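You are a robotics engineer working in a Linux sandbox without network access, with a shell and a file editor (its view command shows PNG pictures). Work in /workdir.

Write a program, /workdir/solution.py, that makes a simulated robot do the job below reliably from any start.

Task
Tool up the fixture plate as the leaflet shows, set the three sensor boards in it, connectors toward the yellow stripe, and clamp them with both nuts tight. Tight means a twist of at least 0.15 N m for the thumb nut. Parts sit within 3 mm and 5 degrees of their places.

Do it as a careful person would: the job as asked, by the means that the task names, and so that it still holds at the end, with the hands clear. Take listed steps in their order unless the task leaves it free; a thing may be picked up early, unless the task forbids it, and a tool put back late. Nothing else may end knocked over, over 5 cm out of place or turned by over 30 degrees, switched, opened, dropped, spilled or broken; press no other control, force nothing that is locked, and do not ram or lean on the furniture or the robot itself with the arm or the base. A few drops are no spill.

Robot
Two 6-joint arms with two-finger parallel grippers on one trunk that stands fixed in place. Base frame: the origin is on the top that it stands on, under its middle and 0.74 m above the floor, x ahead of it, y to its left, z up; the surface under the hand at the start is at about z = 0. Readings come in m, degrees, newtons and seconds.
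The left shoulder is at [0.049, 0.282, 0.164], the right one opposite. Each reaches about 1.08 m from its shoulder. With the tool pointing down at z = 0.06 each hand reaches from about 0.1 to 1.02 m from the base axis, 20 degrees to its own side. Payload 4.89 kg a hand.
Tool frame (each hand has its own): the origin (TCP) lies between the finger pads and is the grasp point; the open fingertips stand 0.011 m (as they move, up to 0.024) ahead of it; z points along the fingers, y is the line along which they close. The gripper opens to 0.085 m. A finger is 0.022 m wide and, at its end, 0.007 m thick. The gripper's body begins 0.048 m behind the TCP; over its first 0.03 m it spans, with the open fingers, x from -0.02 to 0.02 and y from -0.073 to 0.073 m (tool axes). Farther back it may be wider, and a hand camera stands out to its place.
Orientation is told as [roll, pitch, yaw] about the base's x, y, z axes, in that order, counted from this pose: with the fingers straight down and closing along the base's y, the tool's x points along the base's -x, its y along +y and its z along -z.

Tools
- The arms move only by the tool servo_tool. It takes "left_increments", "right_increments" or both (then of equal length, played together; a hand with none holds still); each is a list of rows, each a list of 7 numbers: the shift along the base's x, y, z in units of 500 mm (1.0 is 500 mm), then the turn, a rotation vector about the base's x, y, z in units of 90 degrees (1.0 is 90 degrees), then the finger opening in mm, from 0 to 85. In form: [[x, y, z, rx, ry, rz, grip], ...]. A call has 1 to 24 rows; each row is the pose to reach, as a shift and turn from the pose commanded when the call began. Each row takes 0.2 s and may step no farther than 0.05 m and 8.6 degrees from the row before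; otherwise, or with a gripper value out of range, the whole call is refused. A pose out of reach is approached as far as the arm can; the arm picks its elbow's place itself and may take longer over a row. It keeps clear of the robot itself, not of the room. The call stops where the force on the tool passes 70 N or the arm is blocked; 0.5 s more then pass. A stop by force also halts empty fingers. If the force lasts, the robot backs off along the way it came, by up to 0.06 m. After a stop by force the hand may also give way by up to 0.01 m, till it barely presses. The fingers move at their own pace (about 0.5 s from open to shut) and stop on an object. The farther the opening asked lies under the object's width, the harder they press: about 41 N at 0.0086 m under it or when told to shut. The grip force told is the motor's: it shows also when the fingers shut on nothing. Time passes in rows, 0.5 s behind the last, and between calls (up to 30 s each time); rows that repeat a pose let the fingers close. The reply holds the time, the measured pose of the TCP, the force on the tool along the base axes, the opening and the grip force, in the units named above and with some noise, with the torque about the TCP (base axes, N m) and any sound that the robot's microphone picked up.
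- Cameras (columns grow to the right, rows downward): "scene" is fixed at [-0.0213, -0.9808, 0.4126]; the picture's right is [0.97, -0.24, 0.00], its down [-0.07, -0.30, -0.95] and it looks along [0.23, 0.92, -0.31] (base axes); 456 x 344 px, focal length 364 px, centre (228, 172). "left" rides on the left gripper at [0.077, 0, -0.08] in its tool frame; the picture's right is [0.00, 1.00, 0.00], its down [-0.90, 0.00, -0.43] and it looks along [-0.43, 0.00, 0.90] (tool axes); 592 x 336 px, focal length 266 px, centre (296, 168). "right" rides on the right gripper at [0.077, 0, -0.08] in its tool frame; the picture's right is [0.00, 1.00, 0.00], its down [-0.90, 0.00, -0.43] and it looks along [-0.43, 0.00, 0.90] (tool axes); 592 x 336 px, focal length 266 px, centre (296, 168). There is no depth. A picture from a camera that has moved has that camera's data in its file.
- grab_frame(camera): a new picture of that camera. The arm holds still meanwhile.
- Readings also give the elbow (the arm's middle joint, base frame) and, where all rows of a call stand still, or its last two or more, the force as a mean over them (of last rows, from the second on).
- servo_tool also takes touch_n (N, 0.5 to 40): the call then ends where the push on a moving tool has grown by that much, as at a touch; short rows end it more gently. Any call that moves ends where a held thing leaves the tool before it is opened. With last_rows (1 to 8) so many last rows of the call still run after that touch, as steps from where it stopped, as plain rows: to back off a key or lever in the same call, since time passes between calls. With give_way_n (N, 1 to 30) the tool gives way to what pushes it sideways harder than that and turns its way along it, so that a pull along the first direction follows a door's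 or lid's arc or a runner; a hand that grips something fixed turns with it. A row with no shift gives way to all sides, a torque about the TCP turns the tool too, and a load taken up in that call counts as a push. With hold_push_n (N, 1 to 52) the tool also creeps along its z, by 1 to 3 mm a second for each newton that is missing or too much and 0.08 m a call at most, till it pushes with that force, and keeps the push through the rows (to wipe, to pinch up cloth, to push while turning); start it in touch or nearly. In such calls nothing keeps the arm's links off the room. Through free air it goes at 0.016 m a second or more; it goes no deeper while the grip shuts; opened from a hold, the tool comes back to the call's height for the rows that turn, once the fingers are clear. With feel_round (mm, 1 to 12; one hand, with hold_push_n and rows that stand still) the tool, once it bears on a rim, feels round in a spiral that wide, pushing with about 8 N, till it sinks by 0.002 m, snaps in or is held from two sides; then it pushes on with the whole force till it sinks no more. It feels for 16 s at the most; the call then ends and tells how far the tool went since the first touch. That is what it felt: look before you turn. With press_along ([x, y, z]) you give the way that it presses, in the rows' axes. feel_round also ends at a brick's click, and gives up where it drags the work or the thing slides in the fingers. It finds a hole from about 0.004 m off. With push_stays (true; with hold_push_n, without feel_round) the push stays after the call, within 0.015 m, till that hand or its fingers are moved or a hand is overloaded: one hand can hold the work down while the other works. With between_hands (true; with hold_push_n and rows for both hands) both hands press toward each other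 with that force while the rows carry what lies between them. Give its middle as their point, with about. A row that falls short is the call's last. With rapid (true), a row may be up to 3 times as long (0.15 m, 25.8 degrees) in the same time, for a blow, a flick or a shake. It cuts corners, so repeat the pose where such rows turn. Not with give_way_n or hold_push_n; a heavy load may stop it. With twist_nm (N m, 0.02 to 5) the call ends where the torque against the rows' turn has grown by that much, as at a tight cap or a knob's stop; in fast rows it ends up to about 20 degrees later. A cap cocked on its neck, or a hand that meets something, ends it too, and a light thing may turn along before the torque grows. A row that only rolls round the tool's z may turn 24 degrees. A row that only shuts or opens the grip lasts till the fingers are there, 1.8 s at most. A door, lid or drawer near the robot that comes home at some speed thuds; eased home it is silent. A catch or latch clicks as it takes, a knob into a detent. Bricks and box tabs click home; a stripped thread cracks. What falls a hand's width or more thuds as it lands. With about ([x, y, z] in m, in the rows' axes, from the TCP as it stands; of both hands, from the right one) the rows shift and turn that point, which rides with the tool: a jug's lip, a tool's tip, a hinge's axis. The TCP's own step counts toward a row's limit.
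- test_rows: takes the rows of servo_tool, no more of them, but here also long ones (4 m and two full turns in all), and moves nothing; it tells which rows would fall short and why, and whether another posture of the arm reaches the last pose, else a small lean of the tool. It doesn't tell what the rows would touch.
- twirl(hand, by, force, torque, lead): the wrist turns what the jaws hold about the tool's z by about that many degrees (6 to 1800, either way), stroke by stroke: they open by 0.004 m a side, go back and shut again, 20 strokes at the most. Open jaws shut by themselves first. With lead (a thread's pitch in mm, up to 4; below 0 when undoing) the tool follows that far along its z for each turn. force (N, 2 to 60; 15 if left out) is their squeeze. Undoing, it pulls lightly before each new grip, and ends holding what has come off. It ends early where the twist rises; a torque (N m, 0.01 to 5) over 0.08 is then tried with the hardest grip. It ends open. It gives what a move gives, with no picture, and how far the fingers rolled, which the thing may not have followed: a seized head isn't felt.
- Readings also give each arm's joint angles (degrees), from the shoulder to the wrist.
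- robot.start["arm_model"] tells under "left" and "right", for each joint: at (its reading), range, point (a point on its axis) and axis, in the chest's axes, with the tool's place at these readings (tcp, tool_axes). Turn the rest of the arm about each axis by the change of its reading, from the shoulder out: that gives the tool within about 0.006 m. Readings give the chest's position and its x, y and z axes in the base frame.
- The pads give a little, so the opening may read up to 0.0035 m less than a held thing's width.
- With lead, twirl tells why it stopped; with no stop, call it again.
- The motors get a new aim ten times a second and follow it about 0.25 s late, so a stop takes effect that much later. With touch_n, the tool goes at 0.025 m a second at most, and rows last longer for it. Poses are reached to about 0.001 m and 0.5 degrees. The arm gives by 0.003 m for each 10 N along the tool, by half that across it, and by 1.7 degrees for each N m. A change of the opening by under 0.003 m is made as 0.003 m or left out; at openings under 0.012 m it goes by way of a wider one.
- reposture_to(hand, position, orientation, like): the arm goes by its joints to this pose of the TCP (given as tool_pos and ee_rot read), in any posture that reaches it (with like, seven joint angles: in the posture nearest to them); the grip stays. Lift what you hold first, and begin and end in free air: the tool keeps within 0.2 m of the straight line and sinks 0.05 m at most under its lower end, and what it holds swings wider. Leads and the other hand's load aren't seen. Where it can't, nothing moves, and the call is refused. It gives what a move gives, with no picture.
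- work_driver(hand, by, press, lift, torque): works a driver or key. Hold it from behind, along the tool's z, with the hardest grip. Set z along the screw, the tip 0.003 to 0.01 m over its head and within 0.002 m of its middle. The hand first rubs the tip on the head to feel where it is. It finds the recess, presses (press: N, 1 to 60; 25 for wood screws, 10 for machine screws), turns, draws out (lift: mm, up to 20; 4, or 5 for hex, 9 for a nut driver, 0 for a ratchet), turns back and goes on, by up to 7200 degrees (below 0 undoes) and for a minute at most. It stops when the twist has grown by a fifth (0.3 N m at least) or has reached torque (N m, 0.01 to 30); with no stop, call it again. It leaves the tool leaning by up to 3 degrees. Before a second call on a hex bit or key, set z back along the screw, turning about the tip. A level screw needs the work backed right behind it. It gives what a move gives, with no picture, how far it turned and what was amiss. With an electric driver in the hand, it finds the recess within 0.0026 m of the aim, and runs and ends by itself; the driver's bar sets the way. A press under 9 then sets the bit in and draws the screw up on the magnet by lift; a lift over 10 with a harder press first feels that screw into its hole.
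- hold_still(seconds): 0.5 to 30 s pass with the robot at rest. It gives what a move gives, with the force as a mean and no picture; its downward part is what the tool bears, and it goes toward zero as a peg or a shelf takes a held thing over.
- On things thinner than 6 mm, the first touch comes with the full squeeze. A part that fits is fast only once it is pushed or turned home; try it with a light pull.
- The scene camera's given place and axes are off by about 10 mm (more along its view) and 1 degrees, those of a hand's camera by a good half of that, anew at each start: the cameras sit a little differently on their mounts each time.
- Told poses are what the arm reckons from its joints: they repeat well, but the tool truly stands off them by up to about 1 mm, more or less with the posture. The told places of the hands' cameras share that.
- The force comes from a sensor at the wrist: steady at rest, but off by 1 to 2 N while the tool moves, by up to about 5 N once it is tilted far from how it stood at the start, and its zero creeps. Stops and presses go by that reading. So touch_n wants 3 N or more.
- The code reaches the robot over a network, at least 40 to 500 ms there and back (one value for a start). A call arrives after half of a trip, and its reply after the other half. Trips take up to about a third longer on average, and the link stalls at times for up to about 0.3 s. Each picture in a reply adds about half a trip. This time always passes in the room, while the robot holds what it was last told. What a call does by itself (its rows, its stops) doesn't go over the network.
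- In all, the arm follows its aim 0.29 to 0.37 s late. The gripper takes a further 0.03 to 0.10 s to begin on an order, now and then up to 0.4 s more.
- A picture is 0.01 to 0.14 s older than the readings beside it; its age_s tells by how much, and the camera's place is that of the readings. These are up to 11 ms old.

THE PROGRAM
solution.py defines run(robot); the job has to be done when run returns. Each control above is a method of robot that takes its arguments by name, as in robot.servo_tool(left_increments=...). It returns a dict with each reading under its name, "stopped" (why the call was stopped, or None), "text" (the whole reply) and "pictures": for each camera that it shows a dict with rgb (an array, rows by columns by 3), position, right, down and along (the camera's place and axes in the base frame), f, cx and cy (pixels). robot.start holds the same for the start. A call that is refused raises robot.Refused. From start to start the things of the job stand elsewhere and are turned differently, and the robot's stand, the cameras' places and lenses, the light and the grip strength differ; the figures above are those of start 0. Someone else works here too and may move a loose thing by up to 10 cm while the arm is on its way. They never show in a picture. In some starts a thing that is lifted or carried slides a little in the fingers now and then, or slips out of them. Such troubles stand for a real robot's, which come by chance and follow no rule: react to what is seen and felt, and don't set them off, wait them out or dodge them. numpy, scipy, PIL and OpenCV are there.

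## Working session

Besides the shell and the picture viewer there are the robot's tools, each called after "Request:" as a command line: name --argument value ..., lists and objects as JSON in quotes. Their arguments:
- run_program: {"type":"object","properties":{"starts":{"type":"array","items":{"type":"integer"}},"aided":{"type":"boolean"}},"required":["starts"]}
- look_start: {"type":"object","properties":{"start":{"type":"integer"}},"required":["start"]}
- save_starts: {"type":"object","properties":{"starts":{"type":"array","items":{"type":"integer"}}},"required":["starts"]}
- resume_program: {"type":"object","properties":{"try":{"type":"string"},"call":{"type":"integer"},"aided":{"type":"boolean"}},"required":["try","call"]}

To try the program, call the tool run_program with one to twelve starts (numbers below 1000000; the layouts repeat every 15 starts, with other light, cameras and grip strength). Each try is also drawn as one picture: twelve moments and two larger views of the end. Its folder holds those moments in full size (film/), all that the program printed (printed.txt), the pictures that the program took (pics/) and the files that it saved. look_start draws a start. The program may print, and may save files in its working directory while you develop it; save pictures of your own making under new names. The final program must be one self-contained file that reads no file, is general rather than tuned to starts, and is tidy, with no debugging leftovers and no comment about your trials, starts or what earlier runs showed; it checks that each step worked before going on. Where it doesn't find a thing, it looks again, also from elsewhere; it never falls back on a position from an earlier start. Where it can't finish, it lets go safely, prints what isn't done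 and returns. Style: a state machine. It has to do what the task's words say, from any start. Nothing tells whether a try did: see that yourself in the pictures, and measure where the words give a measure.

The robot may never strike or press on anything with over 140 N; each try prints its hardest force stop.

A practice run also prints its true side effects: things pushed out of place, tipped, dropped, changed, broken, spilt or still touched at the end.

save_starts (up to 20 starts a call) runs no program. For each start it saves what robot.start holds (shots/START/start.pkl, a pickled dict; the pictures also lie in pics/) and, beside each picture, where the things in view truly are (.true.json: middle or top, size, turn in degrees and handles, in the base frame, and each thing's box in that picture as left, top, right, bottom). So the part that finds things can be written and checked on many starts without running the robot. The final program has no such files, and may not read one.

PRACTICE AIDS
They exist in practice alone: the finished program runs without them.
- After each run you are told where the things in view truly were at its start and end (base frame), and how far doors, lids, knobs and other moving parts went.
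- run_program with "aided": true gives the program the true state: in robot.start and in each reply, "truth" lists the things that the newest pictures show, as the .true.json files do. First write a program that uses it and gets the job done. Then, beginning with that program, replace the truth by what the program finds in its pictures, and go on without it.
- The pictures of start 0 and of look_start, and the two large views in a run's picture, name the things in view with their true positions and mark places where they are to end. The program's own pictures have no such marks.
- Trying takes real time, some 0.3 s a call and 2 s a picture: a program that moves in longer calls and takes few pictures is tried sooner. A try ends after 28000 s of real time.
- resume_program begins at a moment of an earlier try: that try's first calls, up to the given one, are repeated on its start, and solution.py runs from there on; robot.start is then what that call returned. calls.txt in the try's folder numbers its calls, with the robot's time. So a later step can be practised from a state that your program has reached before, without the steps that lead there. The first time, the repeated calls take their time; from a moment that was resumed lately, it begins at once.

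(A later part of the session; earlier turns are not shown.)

```bash
cd /workdir && cat src/b_kin.py src/f_terrain.py src/g_route.py
```

```text
# --------------------------------------------------------------------------------------
# The arms: joints and bulk
# --------------------------------------------------------------------------------------

class Kinematics:
    """One arm with its elbow up. The left arm is worked out as the mirror of a right one."""

    def __init__(self, start, side):
        model = start["arm_model"][side]
        self.mirror = np.diag([1.0, -1.0 if side == "left" else 1.0, 1.0, 1.0])
        chest = np.array(start["chest position"])
        points = (np.array(model["point"]) + chest) @ self.mirror[:3, :3]
        axes = np.array(model["axis"]) @ self.mirror[:3, :3]
        tcp = (np.array(model["tcp"]) + chest) @ self.mirror[:3, :3]
        across = axes[1]
        self.base = points[0]
        self.upper = np.linalg.norm(np.cross(points[3] - points[1], across))
        self.fore = np.linalg.norm(np.cross(points[4] - points[3], across))
        self.offset = abs((points[5] - points[0]) @ across)
        self.wrist = abs((points[6] - points[5]) @ axes[5])
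        self.hand = abs((tcp - points[5]) @ axes[6])
        self.limits = np.delete(np.array(model["range"]), 2, axis=0)

    def joints(self, tool):
        """The six joint angles for a pose of the tool, or None where it is out of reach."""
        tool = self.mirror @ tool @ self.mirror
        x, z = tool[:3, 0], tool[:3, 2]
        centre = tool[:3, 3] - self.hand * z - self.base
        radius = math.hypot(centre[0], centre[1])
        if radius < self.offset + 0.012:
            return None
        swing = math.atan2(centre[1], centre[0]) - math.asin(self.offset / radius)
        ahead = np.array([math.cos(swing), math.sin(swing), 0.0])
        across = np.array([-ahead[1], ahead[0], 0.0])
        if abs(z @ across) > 0.95:
            return None
        link = unit(np.cross(z, across))
        out, up = (centre - self.wrist * link) @ ahead, (centre - self.wrist * link)[2]
        bend = (out ** 2 + up ** 2 - self.upper ** 2 - self.fore ** 2) / (2 * self.upper * self.fore)
        if abs(bend) > 0.985:
            return None
        elbow = math.acos(bend)
        lift = math.atan2(out, up) - math.atan2(self.fore * math.sin(elbow), self.upper + self.fore * bend)
        nod = lift + elbow - math.atan2(-link[2], link @ ahead)
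        roll = math.atan2(-x @ np.cross(z, link), -x @ link)
        angles = np.degrees([swing, lift, elbow, nod, math.pi / 2 - math.asin(z @ across), roll])
        inside = (angles > self.limits[:, 0] + 2.0) & (angles < self.limits[:, 1] - 2.0)
        return angles if inside.all() else None

    def frames(self, angles):
        """For rows of joint angles: the arm's own directions, its joints' places, the tool poses."""
        q = np.radians(np.atleast_2d(angles))
        sin, cos = (lambda a: np.sin(a)[:, None]), (lambda a: np.cos(a)[:, None])
        ahead = np.stack([np.cos(q[:, 0]), np.sin(q[:, 0]), 0 * q[:, 0]], axis=1)
        across = np.cross(UP, ahead)
        elbow = self.base + self.upper * (ahead * sin(q[:, 1]) + UP * cos(q[:, 1]))
        wrist = elbow + self.fore * (ahead * sin(q[:, 1] + q[:, 2]) + UP * cos(q[:, 1] + q[:, 2]))
        nod = q[:, 1] + q[:, 2] - q[:, 3]
        link = ahead * cos(nod) - UP * sin(nod)
        z = -np.cross(link, across) * sin(q[:, 4]) + across * cos(q[:, 4])
        x = -link * cos(q[:, 5]) - np.cross(z, link) * sin(q[:, 5])
        centre = wrist + self.offset * across + self.wrist * link
        tools = np.tile(np.eye(4), (len(q), 1, 1))
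        tools[:, :3] = np.stack([x, np.cross(z, x), z, centre + self.hand * z], axis=2)
        return across, link, elbow, wrist, centre, self.mirror @ tools @ self.mirror

    def tools(self, angles):
        return self.frames(angles)[-1]

    def balls(self, angles):
        """Balls that fill the links: centres (rows, balls, 3), radii, and each ball's link.

        Links: 0 foot, 1 shoulder, 2 upper arm, 3 forearm, 4 wrist, 5 flange, 6 gripper, 7 camera.
        """
        across, link, elbow, wrist, centre, tools = self.frames(angles)
        base = np.broadcast_to(self.base, across.shape)
        x, y, z, tcp = np.moveaxis(self.mirror[:3, :3] @ tools[:, :3], 2, 0)
        side = self.offset * across
        rods = [(0, base - 0.10 * UP, base + 0.02 * UP, 0.060, 5),
                (1, base + 0.038 * across, base + 0.158 * across, 0.060, 5),
                (2, base + 0.138 * across, elbow + 0.138 * across, 0.050, 14),
                (3, elbow + 0.027 * across, elbow + 0.147 * across, 0.056, 4),
                (3, elbow + 0.007 * across, wrist + 0.007 * across, 0.040, 14),
                (4, wrist - 0.013 * across, wrist + side, 0.041, 6),
                (4, wrist + side - 0.01 * link, centre, 0.041, 5),
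                (5, centre - 0.02 * z, centre + 0.10 * z, 0.041, 6),
                (6, tcp - 0.12 * z, tcp - 0.08 * z, 0.045, 2),
                (6, tcp - 0.06 * z - 0.045 * y, tcp - 0.06 * z + 0.045 * y, 0.028, 2),
                (6, tcp - 0.01 * z - 0.045 * y, tcp - 0.01 * z + 0.045 * y, 0.018, 2),
                (7, tcp - 0.095 * z + 0.07 * x, tcp, 0.030, 1)]
        centres = [a + (b - a) * t for _, a, b, _, n in rods for t in np.linspace(0, 1, n)]
        radii = np.array([rod[3] for rod in rods for _ in range(rod[4])])
        links = np.array([rod[0] for rod in rods for _ in range(rod[4])])
        return np.stack(centres, axis=1) @ self.mirror[:3, :3], radii, links



# --------------------------------------------------------------------------------------
# What stands on the table
# --------------------------------------------------------------------------------------

CELL, GRID_ORIGIN, GRID_SIZE = 0.002, np.array([-0.2, -1.0]), (600, 1000)


def cells_of(points):
    index = np.rint((points[..., :2] - GRID_ORIGIN) / CELL).astype(int)
    return np.clip(index[..., 0], 0, GRID_SIZE[0] - 1), np.clip(index[..., 1], 0, GRID_SIZE[1] - 1)


def on_grid(view, image, height):
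    """A view's image laid onto the level grid, whose rows run along x and whose columns run along y."""
    lens = np.array([[view.focal, 0, view.centre[0]], [0, view.focal, view.centre[1]], [0, 0, 1]])
    plane = np.array([[0, CELL, GRID_ORIGIN[0]], [CELL, 0, GRID_ORIGIN[1]], [0, 0, height], [0, 0, 1]])
    homography = lens @ (inverse(view.camera) @ plane)[:3]
    grid = cv2.warpPerspective(image, homography, GRID_SIZE[::-1], flags=cv2.INTER_LINEAR | cv2.WARP_INVERSE_MAP)
    across, down, corner = homography[2].astype(np.float32)
    rows, columns = (np.arange(count, dtype=np.float32) for count in GRID_SIZE)
    grid[across * columns < -(down * rows + corner)[:, None]] = 0
    return grid


def disc(radius):
    steps = np.arange(-math.floor(radius), math.floor(radius) + 1)
    return (np.hypot(steps[:, None], steps) <= radius).astype(np.uint8)


class Terrain:
    """The space over the table; it counts as taken until the table has been seen through it."""

    LEVELS = np.array([3, 7, 11, 15, 19, 23, 28, 34, 43, 50, 57, 65, 75, 90, 110, 130, 160, 190, 220, 250]) * MM
    TALLEST = 0.29

    def __init__(self):
        self.free = np.zeros((len(self.LEVELS),) + GRID_SIZE, bool)
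        self.bare, self.seen = np.zeros((2,) + GRID_SIZE, np.int32)

    def carve(self, views, plate):
        def under(view, mask, level):
            return on_grid(view, mask, level) > 160

        def shrunk(mask):
            return cv2.erode(mask.astype(np.uint8) * 255, disc(1.0))

        for view in views:
            self.bare += under(view, shrunk(view.colours["table"]), 0.0)
            self.seen += under(view, shrunk(view.open & ~view.covered(plate)), 0.0)
        floor = self.floor()
        for view in views:
            pixels = np.stack(np.meshgrid(*map(np.arange, view.rgb.shape[1::-1])), axis=-1)
            table = view.colours["table"] & floor[cells_of(view.on_level(pixels, 0.0))]
            masks = shrunk(table), shrunk(table | (view.covered(plate) & view.open))
            for free, level in zip(self.free, self.LEVELS):
                if level < view.camera[2, 3] - 0.03:
                    free |= under(view, masks[int(level > PLATE_TOP)], level)

    def floor(self):
        return (self.bare >= 3) | (self.bare > 0.3 * self.seen)

    def heights(self, known):
        """The heights of all things but those under the mask known.

        Pictures from above leave the space over a thing unseen, so a thing of modest size is
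        taken to be as high as its rim.
        """
        heights = np.full(GRID_SIZE, self.TALLEST, np.float32)
        for free, level in zip(self.free[::-1], np.append(0.0, self.LEVELS[1:])[::-1]):
            heights[free] = level
        inward = cv2.distanceTransform((heights > 0).astype(np.uint8), cv2.DIST_L2, 3)
        unknown = cv2.morphologyEx(((heights > 0) & ~known).astype(np.uint8), cv2.MORPH_OPEN, disc(2.0))
        heights[unknown == 0] = 0.0
        count, labels, sizes, _ = cv2.connectedComponentsWithStats(unknown)
        beside_known = set(labels[cv2.dilate(known.astype(np.uint8), disc(2.0)) > 0])
        for label, (left, top, width, length, area) in list(enumerate(sizes))[1:]:
            box = np.s_[top:top + length, left:left + width]
            own, depth = labels[box] == label, inward[box]
            if area * CELL ** 2 < 0.0015 and label in beside_known:
                heights[box][own] = 0.0
            elif area * CELL ** 2 < 0.04:
                rim = heights[box][own & (np.abs(depth - np.clip(depth[own].max() / 5, 3.0, 7.0)) < 1.0)]
                heights[box][own] = np.percentile(rim if len(rim) else heights[box][own], 35) + 0.003
        return heights


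def stamp(heights, shape, frame):
    """Raises a map of heights to the top of a shape."""
    points = apply(frame, shape.skin(0.0014))
    np.maximum.at(heights, cells_of(points), points[:, 2])


def footprint(things, margin):
    """The mask of the cells within the margin of any of the (shape, pose) pairs."""
    mask = np.zeros(GRID_SIZE, np.uint8)
    for shape, frame in things:
        rows, columns = cells_of(apply(frame, shape.skin(0.02)))
        cv2.fillConvexPoly(mask, cv2.convexHull(np.column_stack([columns, rows]).astype(np.int32)), 1)
    return cv2.dilate(mask, disc(margin / CELL)).astype(bool)


class Relief:
    """A map of heights that points of the robot can be checked against."""

    def __init__(self, heights):
        self.heights, self.grown = heights, {}

    def clears(self, points, margin, above=None):
        """For rows of points: whether all keep the margin sideways, and that much above."""
        if margin not in self.grown:
            self.grown[margin] = cv2.dilate(self.heights, disc(margin / CELL))
        return (points[..., 2] - self.grown[margin][cells_of(points)] >= (margin if above is None else above)).all(axis=-1)


# --------------------------------------------------------------------------------------
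# Ways through free air
# --------------------------------------------------------------------------------------

MAST = np.array([(0.0, 0.0, z) for z in np.arange(0.0, 0.21, 0.04)] + [(-0.02, 0.0, 0.26), (-0.04, 0.0, 0.32)])
LEAST_ROOM, AMPLE_ROOM, WAY_MARGIN = 0.025, 0.07, 0.012


def carried(tools, points):
    """Points in the tool's axes, taken to each of the tool poses."""
    tools = np.asarray(tools)
    return points @ tools[:, :3, :3].transpose(0, 2, 1) + tools[:, None, :3, 3]


def room_for(arm, tools, relief, other_at_rest=False):
    """How far the arm stays from the robot's own bulk in the poses; 0 if it cannot take them."""
    angles = [arm.kinematics.joints(tool) for tool in tools]
    if any(q is None for q in angles):
        return 0.0
    centres, radii, links = arm.kinematics.balls(angles)

    def gap(own, places, sizes):
        apart = np.linalg.norm(centres[:, own, None] - places[..., None, :, :], axis=-1)
        return (apart - radii[own, None] - sizes).min()

    wrist = (links == 4) | (links == 5)
    if not relief.clears(centres[:, wrist] - 0.03 * UP, 0.04, 0.02).all():
        return 0.0
    return min(gap(links >= 4, centres[:, links <= 2], radii[links <= 2]),
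               gap(links == 7, centres[:, links == 3], radii[links == 3]) + 0.01,
               gap(links >= 2, *arm.other.bulk(other_at_rest)[:2]) + 0.005,
               gap(links >= 3, MAST, 0.0),
               LEAST_ROOM + 0.004 * (158.0 - np.array(angles)[:, 2].max()))


def hand_clears(tools, opening, relief, margin, above=None, load=None):
    """For each pose: whether the hand, and the points of what it holds, keep clear of the relief."""
    fingers = finger_shape(round(opening / MM)).skin(0.004 if margin < 0.005 else 0.008)
    points = fingers if load is None else np.vstack([fingers, load])
    return (relief.clears(carried(tools, points), margin, above)
            & relief.clears(carried(tools, PALM.skin(0.012)), max(margin, WAY_MARGIN)))


def sweep(arm, start, goal):
    """Poses along which the joints turn evenly while the height changes evenly, or None."""
    first, last = arm.kinematics.joints(start), arm.kinematics.joints(goal)
    if first is None or last is None:
        return None
    count = 2 + math.ceil(max(np.abs(last - first).max() / 4.0, distance(start, goal) / 0.015))
    tools = arm.kinematics.tools(np.linspace(first, last, count))
    tools[:, 2, 3] = np.linspace(start[2, 3], goal[2, 3], count)
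    tools[0], tools[-1] = start, goal
    return list(tools)


def routes(arm, start, goal, opening, relief, load=None):
    """Yields clear ways from start to goal, the lowest first, each with its room and as legs."""
    def climb(tool, height):
        return straight(tool, raised(tool, max(0.0, height - tool[2, 3])), 0.015)

    home = hand_pose((0.36, 0.12 * arm.sign, 0.0))
    for by_home, height in itertools.product((False, True), np.arange(0.04, 0.42, 0.01)):
        if height < min(start[2, 3], goal[2, 3]) - 0.01 or (by_home and height < 0.14):
            continue
        up, down, middle = climb(start, height), climb(goal, height), raised(home, height)
        choices = [(up, down), ([start], [goal]), ([start], down), (up, [goal])] if by_home else [(up, down)]
        for up, down in choices:
            stops = [up[-1], middle, down[-1]] if by_home else [up[-1], down[-1]]
            if not hand_clears(stops, opening, relief, WAY_MARGIN, load=load).all():
                continue
            across = [sweep(arm, a, b) for a, b in zip(stops, stops[1:])]
            if all(leg is not None and hand_clears(leg, opening, relief, WAY_MARGIN, load=load).all() for leg in across):
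                legs = [up, *across, down[::-1] + [goal]]
                room = room_for(arm, [tool for leg in legs for tool in leg[::2]], relief)
                if room >= LEAST_ROOM:
                    yield room, legs


def rows_along(start, legs, stride):
    """The legs thinned out to rows, with a pause at each corner."""
    rows = [start]
    for leg in legs:
        if distance(leg[-1], rows[-1]) < MM and angle_between(leg[-1], rows[-1]) < 1.0 and leg is not legs[-1]:
            continue
        if len(rows) > 1:
            rows.append(rows[-1])
        for tool, following in zip(leg, leg[1:] + [None]):
            if following is None or distance(following, rows[-1]) > stride or angle_between(following, rows[-1]) > 7.5:
                rows += straight(rows[-1], tool, stride)
    return rows[1:]


def travel(arm, goal, relief, load=None):
    """Takes the hand to a pose; returns False if there is no way or the move was stopped."""
    for room, legs in itertools.islice(routes(arm, arm.aim, goal, max(arm.gap, arm.opening), relief, load), 8):
        rows = rows_along(arm.aim, legs, 0.045 if load is None else 0.03)
        if room >= AMPLE_ROOM or arm.reaches(rows):
            return arm.follow(rows + [goal])
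    return False
```

```bash
cd /workdir && cat dev/env.py dev/hooks.py dev/rec.py dev/inj_aim.py dev/rerun.py dev/build.sh dev/sub.py; cat runs/023_start2/printed.txt | head -80
```

```text
import pickle, sys, glob, json, time
sys.path.insert(0,'/workdir/dev')
from show import sheet
for _f in sorted(glob.glob('/workdir/src/[a-y]_*.py')): exec(compile(open(_f).read(),_f,'exec'))
np.set_printoptions(precision=4,suppress=True,linewidth=200)
NOMINAL=pose((0.077,0,-0.08),Rotation.from_euler('xyz',[-25.5,0,90],degrees=True).as_matrix())
class FakeArm:
    def __init__(s,side): s.side=side; s.mount=NOMINAL.copy(); s.table_colour=np.float32([100,140,170])
def reading(a,s): return pose(a[s+'_tool_pos'],Rotation.from_euler('xyz',a[s+'_ee_rot'],degrees=True).as_matrix())@DOWN
def load(path):
    arms={s:FakeArm(s) for s in('left','right')}; out=[]
    for t,r in pickle.load(open(path,'rb')):
        s=r['side']; v=View(list(r['pictures'].values())[0],arms[s],reading(r['arm'],s),r['arm'][s+'_finger_gap']); v.tag=t; v.truth=r.get('truth'); out.append(v)
    return arms,out
def draw(view,shape,frame,scale=5,size=None,others=(),width=2.5):
    m=Matches(view,shape,frame,width,others); px=view.project(apply(frame,m.edges[:,:3]))[0]
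    allp=view.project(apply(frame,shape.skin(1)))[0]
    c=(allp.min(0)+allp.max(0))/2; h=(allp.max(0)-allp.min(0))/2+8 if size is None else np.array(size)/2
    o=c-h; W=(2*h*scale).astype(int)
    im=cv2.warpAffine(view.rgb,np.array([[scale,0,-o[0]*scale],[0,scale,-o[1]*scale]],float),tuple(W),flags=cv2.INTER_CUBIC)
    for p,f,s in zip(px,m.found,m.strength):
        cv2.circle(im,tuple(((p-o)*scale).round().astype(int)),1,(0,255,0),-1)
        if s>3: cv2.circle(im,tuple(((f-o)*scale).round().astype(int)),1,(255,0,255),-1)
    return im
def fmt(T): return '(%.1f %.1f %.1f | yaw %.2f tilt %.2f)'%(*(T[:3,3]*1000),yaw_of(T),tilt_of(T))
def loadlog(run,mounts=None):
    path=sorted(glob.glob(f'/workdir/runs/{run}*/log.pkl'))[0] if not str(run).endswith('.pkl') else run
    log=pickle.load(open(path,'rb')); arms={s:FakeArm(s) for s in('left','right')}; V=[]; last=log[0][2]
    if mounts:
        for s in arms: arms[s].mount=mounts[s]
    for i,(n,kw,r) in enumerate(log):
        if 'left_tool_pos' in r: last=r
        if n=='grab_frame' and kw['camera'] in arms:
            s=kw['camera']; v=View(r['pictures'][s],arms[s],reading(last,s),last[s+'_finger_gap']); v.call=i; v.truth=r.get('truth'); v.reply=last; V.append(v)
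    return log,arms,V
M0=pickle.load(open('/workdir/data/mount0.pkl','rb'))
KIND={'support pin':'pin','stop block':'block','sensor board':'board','spacer sleeve':'sleeve','hold-down bar':'bar','thumb nut':'nut'}
class Replay:
    class Refused(Exception): pass
    def __init__(s,start): s.start=start
def replay(path,mounts=None,upto=None):
    log=pickle.load(open(path,'rb')); rb=Replay(log[0][2]); arms={s:Arm(rb,s) for s in('left','right')}
    arms['left'].other,arms['right'].other=arms['right'],arms['left']; V=[]
    for s in arms:
        if mounts: arms[s].mount=mounts[s]
    last=log[0][2]
    for i,(n,kw,r) in enumerate(log[:upto]):
        if 'left_tool_pos' in r:
            last=r
            for a in arms.values(): a.note(r)
        if n=='grab_frame' and kw['camera'] in arms:
            rb.grab_frame=lambda camera,r=r: r
            v=arms[kw['camera']].look(); v.call=i; v.truth=r.get('truth'); v.reply=last; V.append(v)
    return log,arms,V
def layout(L):
    d=sorted(p for p in glob.glob(f'/workdir/runs/0[12][019]_start{L}/cal.pkl'))[-1][:-7]
    mounts,PP=pickle.load(open(d+'cal.pkl','rb')); log,arms,V=replay(d+'log.pkl',mounts)
    truth=[]
    for t in [t for v in V for t in v.truth or []]+json.load(open('/workdir/data/truth.json'))[str(L)]:
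        if not any(u['name']==t['name'] and np.linalg.norm(np.subtract(u['centre'],t['centre']))<0.004 for u in truth): truth.append(t)
    P=flat(*((PP['left']+PP['right'])/2)[:2,3],PLATE_TOP,(yaw_of(PP['left'])+yaw_of(PP['right']))/2)
    return arms,V,P,truth
def hmap(H):
    im=cv2.applyColorMap((np.sqrt(H/0.29)*255).astype(np.uint8),cv2.COLORMAP_TURBO)[...,::-1]; return np.ascontiguousarray(im)
def terr(kind,T,u):
    c=apply(T,[0,0,u['size'][2]/2 if kind!='board' else 0.0063]); d=(c-np.array(u['centre']))*1000
    return d, 0 if kind in ROUND else wrap(yaw_of(T)-u['yaw']-90,180 if kind=='bar' else 360), tilt_of(T)-u['tilt']
def tryrun(name):
    d=sorted(glob.glob('/workdir/runs/'+name+'*'))[0]; mounts,PP=pickle.load(open(d+'/cal.pkl','rb'))
    log,arms,V=replay(d+'/log.pkl',mounts); return log,arms,{v.call+1:v for v in V},PP
def tframe(u):
    kind=KIND[u['name']]; return flat(*u['centre'],u['yaw']+90)@pose((0,0,-(u['size'][2]/2 if kind!='board' else 0.0063)))
def tnear(v,kind,p):
    c=[u for u in v.truth or [] if KIND.get(u['name'])==kind]
    return min(c,key=lambda u:np.linalg.norm(np.subtract(u['centre'],p))) if c else None
def crop(v,shape,frame,scale=5,half=32,others=()):
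    im=draw(v,shape,frame,scale,(2*half,2*half),others); return im

import time as _time, pickle as _pickle
np.set_printoptions(precision=2,suppress=True,linewidth=200)
def fmt(T): return '(%.1f %.1f %.1f|y%.1f t%.1f)'%(*(T[:3,3]*1000),yaw_of(T),tilt_of(T))
def _d(a,b):
    d=difference(a,b); return '[%.1f %.1f %.1f|%.1f %.1f %.1f]'%(*(d[:3]*1000),*np.degrees(d[3:]))
_TR=open('trace.txt','w'); _JOB=[]
def _n():
    return len(getattr(_JOB[0].robot,'log',[])) if _JOB else 0
def trace(*a): print(_n(),*a,file=_TR,flush=True)
_print=print
def print(*a,**k):
    if 'file' not in k:
        _print('##',_n(),*a,file=_TR,flush=True)
        if 'is in its seat' in str(a[0]): return
        a=(_n(),)+a
    _print(*a,**k)
def _state(name):
    f=getattr(Job,name)
    @functools.wraps(f)
    def g(self):
        if not _JOB: _JOB.append(self)
        t=_time.process_time(); r=f(self); t=_time.process_time()-t; s=''
        if name=='choose' and r.__name__ in('approach','inspect') and self.pick.grip:
            p,q=self.pick,self.goal; s='%s %s %s w%d o%d lean%d c%d+%d -> %s %s'%(p.part.kind,fmt(p.part.frame),p.arm.side,p.grip.width*1000,p.opening*1000,tilt_of(p.frame@p.grip.tool@DOWN),p.cost,q.cost,'SEAT' if q.seat else 'ASIDE',fmt(q.frame))
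            if not q.seat and r.__name__=='approach': _print(_n(),s)
        if name in('grasp','carry','insert','screw_down','set_down'): s='gap %.1f F %s %s'%(self.arm.gap*1000,self.arm.force,self.arm.stopped or '')
        if name in('take_stock','search'): s=' '.join('%s%s'%(p.kind,fmt(p.frame)) for p in self.world.loose())
        if name=='take_stock': _pickle.dump(({a.side:a.mount for a in self.arms},{a.side:a.plate for a in self.arms}),open('cal.pkl','wb'))
        trace(name,'%.1fs'%t if t>1 else '',s); return r
    setattr(Job,name,g)
for _k in 'survey calibrate take_stock search inspect choose approach grasp carry insert release screw_down verify set_down dropped recover retighten audit finish'.split(): _state(_k)
_FITS=[]; _DEPTH=[]
_fi=Fit.__init__
def _fit_init(self,*a,**k):
    _fi(self,*a,**k); _FITS.append((self.support,self.count,self.frame)); del _FITS[:-40]
Fit.__init__=_fit_init
def _sup(frame=None):
    c=[f for f in _FITS if frame is not None and np.allclose(f[2],frame,atol=1e-7)] or _FITS
    f=max(c,key=lambda f:f[0]); return 'sup %.2f n %d'%f[:2]
def _wrapf(name,show):
    f=globals()[name]
    def g(*a,**k):
        _FITS.clear(); _DEPTH.append(1); r=f(*a,**k); _DEPTH.pop()
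        if not _DEPTH: trace('   ',name,show(r,*a,**k))
        _FITS.clear(); return r
    globals()[name]=g
_wrapf('measure_loose',lambda r,w,p,v:'%d views %s %s'%(len(v),_sup(r),'NONE' if r is None else _d(r,p.frame)))
_wrapf('plate_offset',lambda r,w,v,l:'%s %s'%(_sup(),_d(r@w.plate,w.plate)))
_wrapf('measure_held',lambda r,p,h,v,height_known=False:'%s %s'%(_sup(v.tool@r),_d(r,h)))
_wrapf('sits',lambda r,w,p,pl,v:'%s %s %s'%(r,_sup(),_d(max(_FITS,key=lambda f:f[0])[2],pl)))
_lower=Job.lower
def _low(self,target,*a,**k):
    r=_lower(self,target,*a,**k); trace('    lower',_d(self.arm.tool,target),self.arm.force,(self.arm.stopped or '')[:30]); return r
Job.lower=_low

_follow=Arm.follow
def _fol(self,targets,**o):
    a=self.tool; r=_follow(self,targets,**o)
    if 'feel_round' in o: trace('    feel',_d(self.tool,a),self.force,{k:v for k,v in self.robot.log[-1][2].items() if not k.startswith(('left','right','chest')) and k not in('text','truth','pictures')})
    return r
Arm.follow=_fol

import pickle as _pk, traceback as _tb
class _Rec:
    def __init__(s, robot):
        s._r=robot; s.start=robot.start; s.Refused=robot.Refused; s.log=[('start',{},robot.start)]
    def __getattr__(s, name):
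        f=getattr(s._r,name)
        def call(**kw):
            try: r=f(**kw)
            except s.Refused as e:
                s.log.append((name,kw,{'refused':str(e)})); print('REFUSED',name,e); raise
            s.log.append((name,kw,r)); return r
        return call
_run=run
def run(robot):
    rec=_Rec(robot)
    try: _run(rec)
    finally: _pk.dump(rec.log,open('log.pkl','wb'))

_rng=np.random.default_rng(1); _po=plate_offset; _ins=Job.insert; _INJ=[None]
def plate_offset(world,view,others):
    r=_po(world,view,others)
    if _INJ[0] is not None: r=pose(_INJ[0])@r; trace('    INJECT',_INJ[0]*1000); _INJ[0]=None
    return r
@functools.wraps(_ins)
def _insert(self):
    if int(self.robot.start['left_tool_pos'][0]*1e4)%3==0:
        a=_rng.uniform(0,6.28); _INJ[0]=np.array([np.cos(a),np.sin(a),0])*(0.0035 if self.pick.part.kind=='board' else 0.0025)
    return _ins(self)
Job.insert=_insert
"""Feeds a logged run's replies to the current code: python3 dev/rerun.py runs/X [last call]"""
import sys,pickle,os,glob,numpy as np
d=os.path.abspath(sorted(glob.glob('/workdir/runs/'+sys.argv[1]+'*'))[0]); LOG=pickle.load(open(d+'/log.pkl','rb')); os.chdir('/tmp')
exec(open('/workdir/dev/env.py').read()); exec(compile(open('/workdir/src/z_main.py').read(),'z_main','exec')); exec(compile(open('/workdir/dev/hooks.py').read(),'hooks','exec'))
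class Done(Exception): pass
class Player:
    class Refused(Exception): pass
    def __init__(s,last): s.start=LOG[0][2]; s.log=[LOG[0]]; s.last=last
    def __getattr__(s,name):
        def call(**kw):
            if len(s.log)>=min(s.last,len(LOG)): raise Done('end')
            n,k,r=LOG[len(s.log)]
            if n!=name or set(k)!=set(kw): raise Done('diverged at %d: %s vs logged %s'%(len(s.log),name,n))
            s.log.append(LOG[len(s.log)])
            if 'refused' in r: raise s.Refused(r['refused'])
            return r
        return call
job=Job(Player(int(sys.argv[2]) if len(sys.argv)>2 else 10**9))
try: job.run()
except Done as e: _print(e)
#!/bin/bash
# build.sh [extra dev files...] | build.sh final
cd /workdir
if [ "$1" = final ]; then cat src/[a-z]_*.py > solution.py
else cat src/[a-z]_*.py dev/hooks.py "$@" dev/rec.py > solution.py; fi
python3 -m py_compile solution.py && wc -l solution.py; python3 -m pyflakes solution.py 2>/dev/null | head
def sub(p,a,b):
    p='/workdir/src/'+[f for f in __import__('os').listdir('/workdir/src') if f.startswith(p)][0]
    s=open(p).read(); assert s.count(a)==1,(p,a,s.count(a)); open(p,'w').write(s.replace(a,b))
290 board (104.5 278.3 0.0|y48.1 t1.2) right w11 o20 lean16 c35+4 -> ASIDE (290.0 180.0 0.0|y30.0 t0.0)
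343 sleeve (153.4 -377.0 0.0|y0.0 t0.0) left w18 o27 lean30 c65+8 -> ASIDE (150.0 -100.0 -0.5|y-90.0 t0.0)
351 The left hand did not get to a sleeve.
351 sleeve (153.4 -377.0 0.0|y0.0 t0.0) left w18 o27 lean45 c68+7 -> ASIDE (150.0 -100.0 -0.5|y-105.0 t0.0)
359 The left hand did not get to a sleeve.
359 sleeve (153.4 -377.0 0.0|y0.0 t0.0) left w18 o27 lean45 c68+7 -> ASIDE (150.0 -100.0 -0.5|y-105.0 t0.0)
401 A bar does not show under the hand.
411 A bar is not where it was.
437 A bar does not show under the hand.
493 A nut is not in its seat.
515 A nut was not gripped.
535 A nut was not gripped.
556 A nut was not gripped.
576 A nut was not gripped.
594 A nut does not show under the hand.
613 A nut was not gripped.
634 A nut was not gripped.
655 A nut was not gripped.
676 A nut was not gripped.
697 A nut was not gripped.
717 A nut was not gripped.
738 A nut was not gripped.
759 A nut was not gripped.
780 A nut was not gripped.
802 Not done: 2 x nut not set
```

```bash
cd /workdir && cut -c1-330 runs/023_start2/trace.txt | awk '$1>=335 && $1<=520 || $1=="##" && $2>=335 && $2<=520' | head -150
```

```text
335     measure_held sup 0.82 n 22 [-0.7 0.0 -0.2|-0.0 -0.2 0.0]
335     plate_offset sup 0.97 n 54 [-0.2 0.1 0.0|0.0 0.0 0.1]
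335     INJECT [-1.2   2.19  0.  ]
338     lower [-0.3 0.0 37.3|0.1 0.0 0.3] [0.6 0.1 1. ] stopped in row 3 (left hand): 
339     sits False sup 0.17 n 5 [0.0 0.1 8.6|0.0 0.0 0.1]
340     feel [2.1 -2.2 -38.2|-0.5 -0.2 0.0] [0.7 0.6 0.9] {'stopped': 'stopped in row 2 (left hand): it sank and bears again, or is held from two sides; the commanded pose is now the measured one', 'time_s': 799.0, 'the left tool went since the first touch': [0.002, -0.002, -0.0381], 'stopped in row 2 (left hand)': 'it sank and 
340 insert  gap 17.6 F [0.7 0.6 0.9] stopped in row 2 (left hand): it sank and bears again, or is held from two sides; the commanded pose is now the measured one
342 release  
343     sits True sup 0.85 n 22 [0.7 -0.0 -1.3|0.0 0.0 0.1]
## 343 A sleeve is in its seat.
343 verify  
343 choose  sleeve (153.4 -377.0 0.0|y0.0 t0.0) left w18 o27 lean30 c65+8 -> ASIDE (150.0 -100.0 -0.5|y-90.0 t0.0)
## 351 The left hand did not get to a sleeve.
351 approach  
351 choose  sleeve (153.4 -377.0 0.0|y0.0 t0.0) left w18 o27 lean45 c68+7 -> ASIDE (150.0 -100.0 -0.5|y-105.0 t0.0)
## 359 The left hand did not get to a sleeve.
359 approach  
359 choose  sleeve (153.4 -377.0 0.0|y0.0 t0.0) left w18 o27 lean45 c68+7 -> ASIDE (150.0 -100.0 -0.5|y-105.0 t0.0)
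362     measure_loose 1 views sup 0.84 n 33 [0.5 1.1 -0.0|-0.0 0.0 0.0]
362 approach  
364     lower [-0.4 0.0 0.3|0.1 0.2 -0.1] [1.4 0.4 0. ] 
365 grasp  gap 17.6 F [1.2 0.4 0.6] 
369 carry  gap 17.6 F [0.5 0.5 0.3] 
370     lower [0.0 -0.5 1.2|-0.2 0.2 -0.1] [0.7 0.7 1.2] stopped in row 8 (left hand): 
372 set_down  gap 27.5 F [ 0.4  0.4 -0.5] 
372 choose  sleeve (150.0 -100.0 -0.5|y-105.0 t0.0) left w18 o27 lean0 c0+0 -> SEAT (304.7 -2.9 42.0|y75.1 t0.0)
374     measure_loose 1 views sup 0.89 n 48 [0.3 0.3 0.0|0.0 -0.0 -0.0]
374 approach  
376     lower [0.3 0.1 -0.3|0.0 0.2 -0.1] [0.7 0.3 0.2] 
377 grasp  gap 17.9 F [0.7 0.6 0.4] 
379 carry  gap 17.9 F [ 0.5  0.3 -0.3] 
380     measure_held sup 0.73 n 20 [0.3 0.0 0.1|-0.0 -0.0 0.0]
380     plate_offset sup 0.95 n 71 [0.6 0.1 0.0|0.0 0.0 0.0]
380     INJECT [ 0.59 -2.43  0.  ]
383     lower [0.3 -0.1 37.1|0.1 0.2 0.0] [0.6 0.3 0.7] stopped in row 2 (left hand): 
384     sits False sup 0.13 n 4 [0.5 0.1 6.4|-0.0 0.0 0.0]
385     feel [-0.5 3.8 -38.2|0.0 -0.0 0.1] [0.8 0.4 1.1] {'stopped': 'stopped in row 2 (left hand): it sank and bears again, or is held from two sides; the commanded pose is now the measured one', 'time_s': 861.4, 'the left tool went since the first touch': [-0.0006, 0.0037, -0.0381], 'stopped in row 2 (left hand)': 'it sank and
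385 insert  gap 17.9 F [0.8 0.4 1.1] stopped in row 2 (left hand): it sank and bears again, or is held from two sides; the commanded pose is now the measured one
387 release  
388     sits True sup 0.92 n 32 [1.1 0.9 -0.4|-0.0 -0.0 0.1]
## 388 A sleeve is in its seat.
388 verify  
388 choose  
390     sits True sup 0.85 n 35 [0.4 0.6 0.9|0.1 -0.1 0.2]
390     sits True sup 0.87 n 35 [0.4 -0.6 0.1|-0.0 -0.0 0.2]
390     sits True sup 0.90 n 106 [-0.3 0.7 -1.8|-0.0 -0.7 -0.6]
390     sits True sup 0.85 n 115 [0.1 -0.4 -1.6|0.4 -0.5 0.1]
390     sits True sup 0.89 n 119 [1.0 -0.3 -1.5|0.0 0.0 0.1]
390     sits True sup 0.89 n 67 [-0.4 1.1 -2.8|-0.0 1.4 0.2]
390     sits True sup 0.87 n 63 [0.3 1.1 -3.0|-0.5 -1.3 -0.0]
390     sits True sup 0.89 n 65 [-0.0 0.0 -1.9|-0.2 0.7 0.3]
390     sits True sup 0.92 n 66 [0.7 -0.1 -2.5|-0.3 -1.8 0.2]
390     sits True sup 0.89 n 67 [0.4 -0.9 -2.8|0.2 1.2 0.5]
390     sits True sup 0.90 n 68 [0.7 -0.8 -2.3|0.1 -0.7 -0.1]
390 audit 1.0s 
390 choose  bar (455.3 -161.7 -0.1|y10.9 t0.0) left w22 o32 lean0 c3+0 -> SEAT (305.0 -139.9 58.0|y0.1 t0.0)
399     measure_loose 2 views sup 0.60 n 162 [-0.5 0.0 -0.0|-0.0 -0.0 0.2]
399 inspect  
399 choose  bar (454.8 -161.7 -0.1|y11.1 t0.0) left w22 o32 lean0 c0+0 -> SEAT (305.0 -139.9 58.0|y0.1 t0.0)
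401     measure_loose 1 views sup 0.53 n 52 NONE
## 401 A bar does not show under the hand.
401 approach  
411     measure_loose 2 views sup 0.54 n 145 NONE
## 411 A bar is not where it was.
411 inspect  
411 choose  
427 search 3.1s nut(332.2 -537.8 -0.0|y-0.0 t0.0) nut(319.6 -412.8 -0.0|y-0.0 t0.0) bar(460.6 -160.5 -0.0|y11.0 t0.0)
427 choose  bar (460.6 -160.5 -0.0|y11.0 t0.0) left w22 o32 lean0 c0+0 -> SEAT (305.0 -139.9 58.0|y0.1 t0.0)
435     measure_loose 2 views sup 0.59 n 158 [-5.6 -1.2 -0.0|-0.0 -0.0 0.0]
435 inspect  
435 choose  bar (455.0 -161.7 -0.1|y11.1 t0.0) left w22 o32 lean0 c0+0 -> SEAT (305.0 -139.9 58.0|y0.1 t0.0)
437     measure_loose 1 views sup 0.54 n 53 NONE
## 437 A bar does not show under the hand.
437 approach  
447     measure_loose 2 views sup 0.58 n 155 [-0.2 -0.1 -0.1|-0.0 -0.0 0.0]
447 inspect  
447 choose  bar (454.7 -161.8 -0.1|y11.1 t0.0) left w22 o32 lean0 c0+0 -> SEAT (305.0 -139.9 58.0|y0.1 t0.0)
449     measure_loose 1 views sup 0.55 n 54 [0.1 0.1 -0.0|-0.0 -0.0 -0.1]
449 approach  
451     lower [-0.3 -0.5 -0.2|-0.0 -0.2 -0.0] [0.7 0.2 0.1] 
452 grasp  gap 22.1 F [ 0.2  0.8 -0.3] 
454 carry  gap 22.1 F [ 0.8  0.5 -1.6] 
455     measure_held sup 0.55 n 25 [0.3 0.0 0.4|-0.0 0.1 -0.1]
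455     plate_offset sup 0.71 n 53 [0.2 0.6 0.0|0.0 0.0 0.1]
455     INJECT [-0.82  2.36  0.  ]
458     lower [0.3 -0.1 18.9|-0.0 -0.1 0.1] [ 0.8  0.5 -2.3] stopped in row 3 (left hand): 
459     sits False sup 0.53 n 26 [-0.2 -0.2 18.4|-0.6 -0.4 0.2]
460     feel [0.5 -3.2 -19.3|-0.9 0.2 0.1] [ 0.8  0.6 -1.8] {'stopped': 'stopped in row 2 (left hand): it sank and bears again, or is held from two sides; the commanded pose is now the measured one', 'time_s': 1080.0, 'the left tool went since the first touch': [0.0004, -0.0026, -0.0189], 'stopped in row 2 (left hand)': 'it sank
460 insert  gap 22.1 F [ 0.8  0.6 -1.8] stopped in row 2 (left hand): it sank and bears again, or is held from two sides; the commanded pose is now the measured one
462 release  
463     sits False sup 0.40 n 34 [0.7 0.6 -0.6|-0.0 0.2 0.3]
469     sits True sup 0.40 n 36 [0.2 0.5 -1.2|0.1 0.5 0.3]
## 469 A bar is in its seat.
469 verify  
469 choose  
472     sits True sup 0.44 n 62 [0.6 -0.1 -0.3|-0.0 0.0 0.3]
472     sits True sup 0.89 n 106 [-0.2 0.4 -1.2|-0.2 -0.5 -0.6]
472     sits True sup 0.84 n 100 [0.1 -0.3 -0.9|0.7 -0.2 0.2]
472     sits True sup 0.89 n 104 [1.0 -0.3 -1.3|-0.4 -0.8 0.5]
472     sits True sup 0.88 n 66 [-0.1 0.8 -2.5|-0.4 1.3 -0.2]
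472     sits True sup 0.85 n 61 [0.6 1.1 -2.9|0.2 -2.0 -0.6]
472     sits True sup 0.93 n 67 [0.1 -0.1 -2.6|-0.1 0.4 0.2]
472     sits True sup 0.91 n 66 [0.5 -0.1 -1.6|0.1 -0.6 0.0]
472     sits True sup 0.85 n 64 [0.2 -0.9 -2.6|0.0 1.1 -0.0]
472     sits True sup 0.86 n 64 [0.7 -1.2 -3.1|0.2 -1.6 -0.2]
472 audit  
472 choose  nut (319.6 -412.8 -0.0|y-0.0 t0.0) left w25 o35 lean0 c0+0 -> SEAT (305.3 -276.9 73.0|y-29.9 t0.0)
474     measure_loose 1 views sup 0.73 n 32 [-0.2 0.3 -0.0|0.0 -0.0 0.0]
474 approach  
476     lower [-0.4 -0.3 -0.3|-0.1 -0.0 0.0] [1.1 0.5 0.4] 
477 grasp  gap 25.6 F [1.2 0.4 0.3] 
479 carry  gap 25.6 F [ 0.8  0.3 -0.3] 
480     measure_held sup 0.63 n 18 [-0.1 0.0 -0.0|-0.0 -0.0 0.0]
480     plate_offset sup 0.94 n 51 [-0.2 0.2 0.0|0.0 0.0 0.2]
480     INJECT [-2.39  0.72  0.  ]
482     lower [-0.2 0.3 0.3|-0.1 0.0 0.2] [1.  0.5 0.5] stopped in row 6 (left hand): 
482 insert  gap 25.6 F [1.  0.5 0.5] stopped in row 6 (left hand): the force on the tool changed by as much as was asked; the commanded pose now lies on the row's line, as far along as the tool got
483 screw_down  gap 0.0 F [1.1 0.4 0.2] the grip shut on nothing
485 release  
486     sits False sup 0.26 n 10 [-0.8 -0.5 -2.3|0.1 -0.1 0.2]
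493     sits False sup 0.12 n 4 [0.3 0.9 7.1|-0.1 0.0 0.2]
493     sits False sup 0.18 n 8 [-0.6 0.0 -6.1|-0.0 -0.1 0.1]
## 493 A nut is not in its seat.
493 verify  
493 choose  
509 search 1.6s nut(332.2 -537.8 -0.0|y-0.0 t0.0) nut(270.1 -405.6 0.0|y-0.0 t0.0)
509 choose  nut (270.1 -405.6 0.0|y-0.0 t0.0) left w25 o35 lean0 c5+0 -> SEAT (305.3 -276.9 73.0|y-89.9 t0.0)
512     measure_loose 1 views sup 0.65 n 28 [-0.4 0.4 -0.0|-0.0 0.0 -0.0]
512 approach  
514     lower [0.5 -0.5 0.1|0.2 -0.1 -0.0] [0.7 0.4 0. ] 
## 515 A nut was not gripped.
517 grasp  gap 35.2 F [ 0.7  0.1 -0.6] 
```

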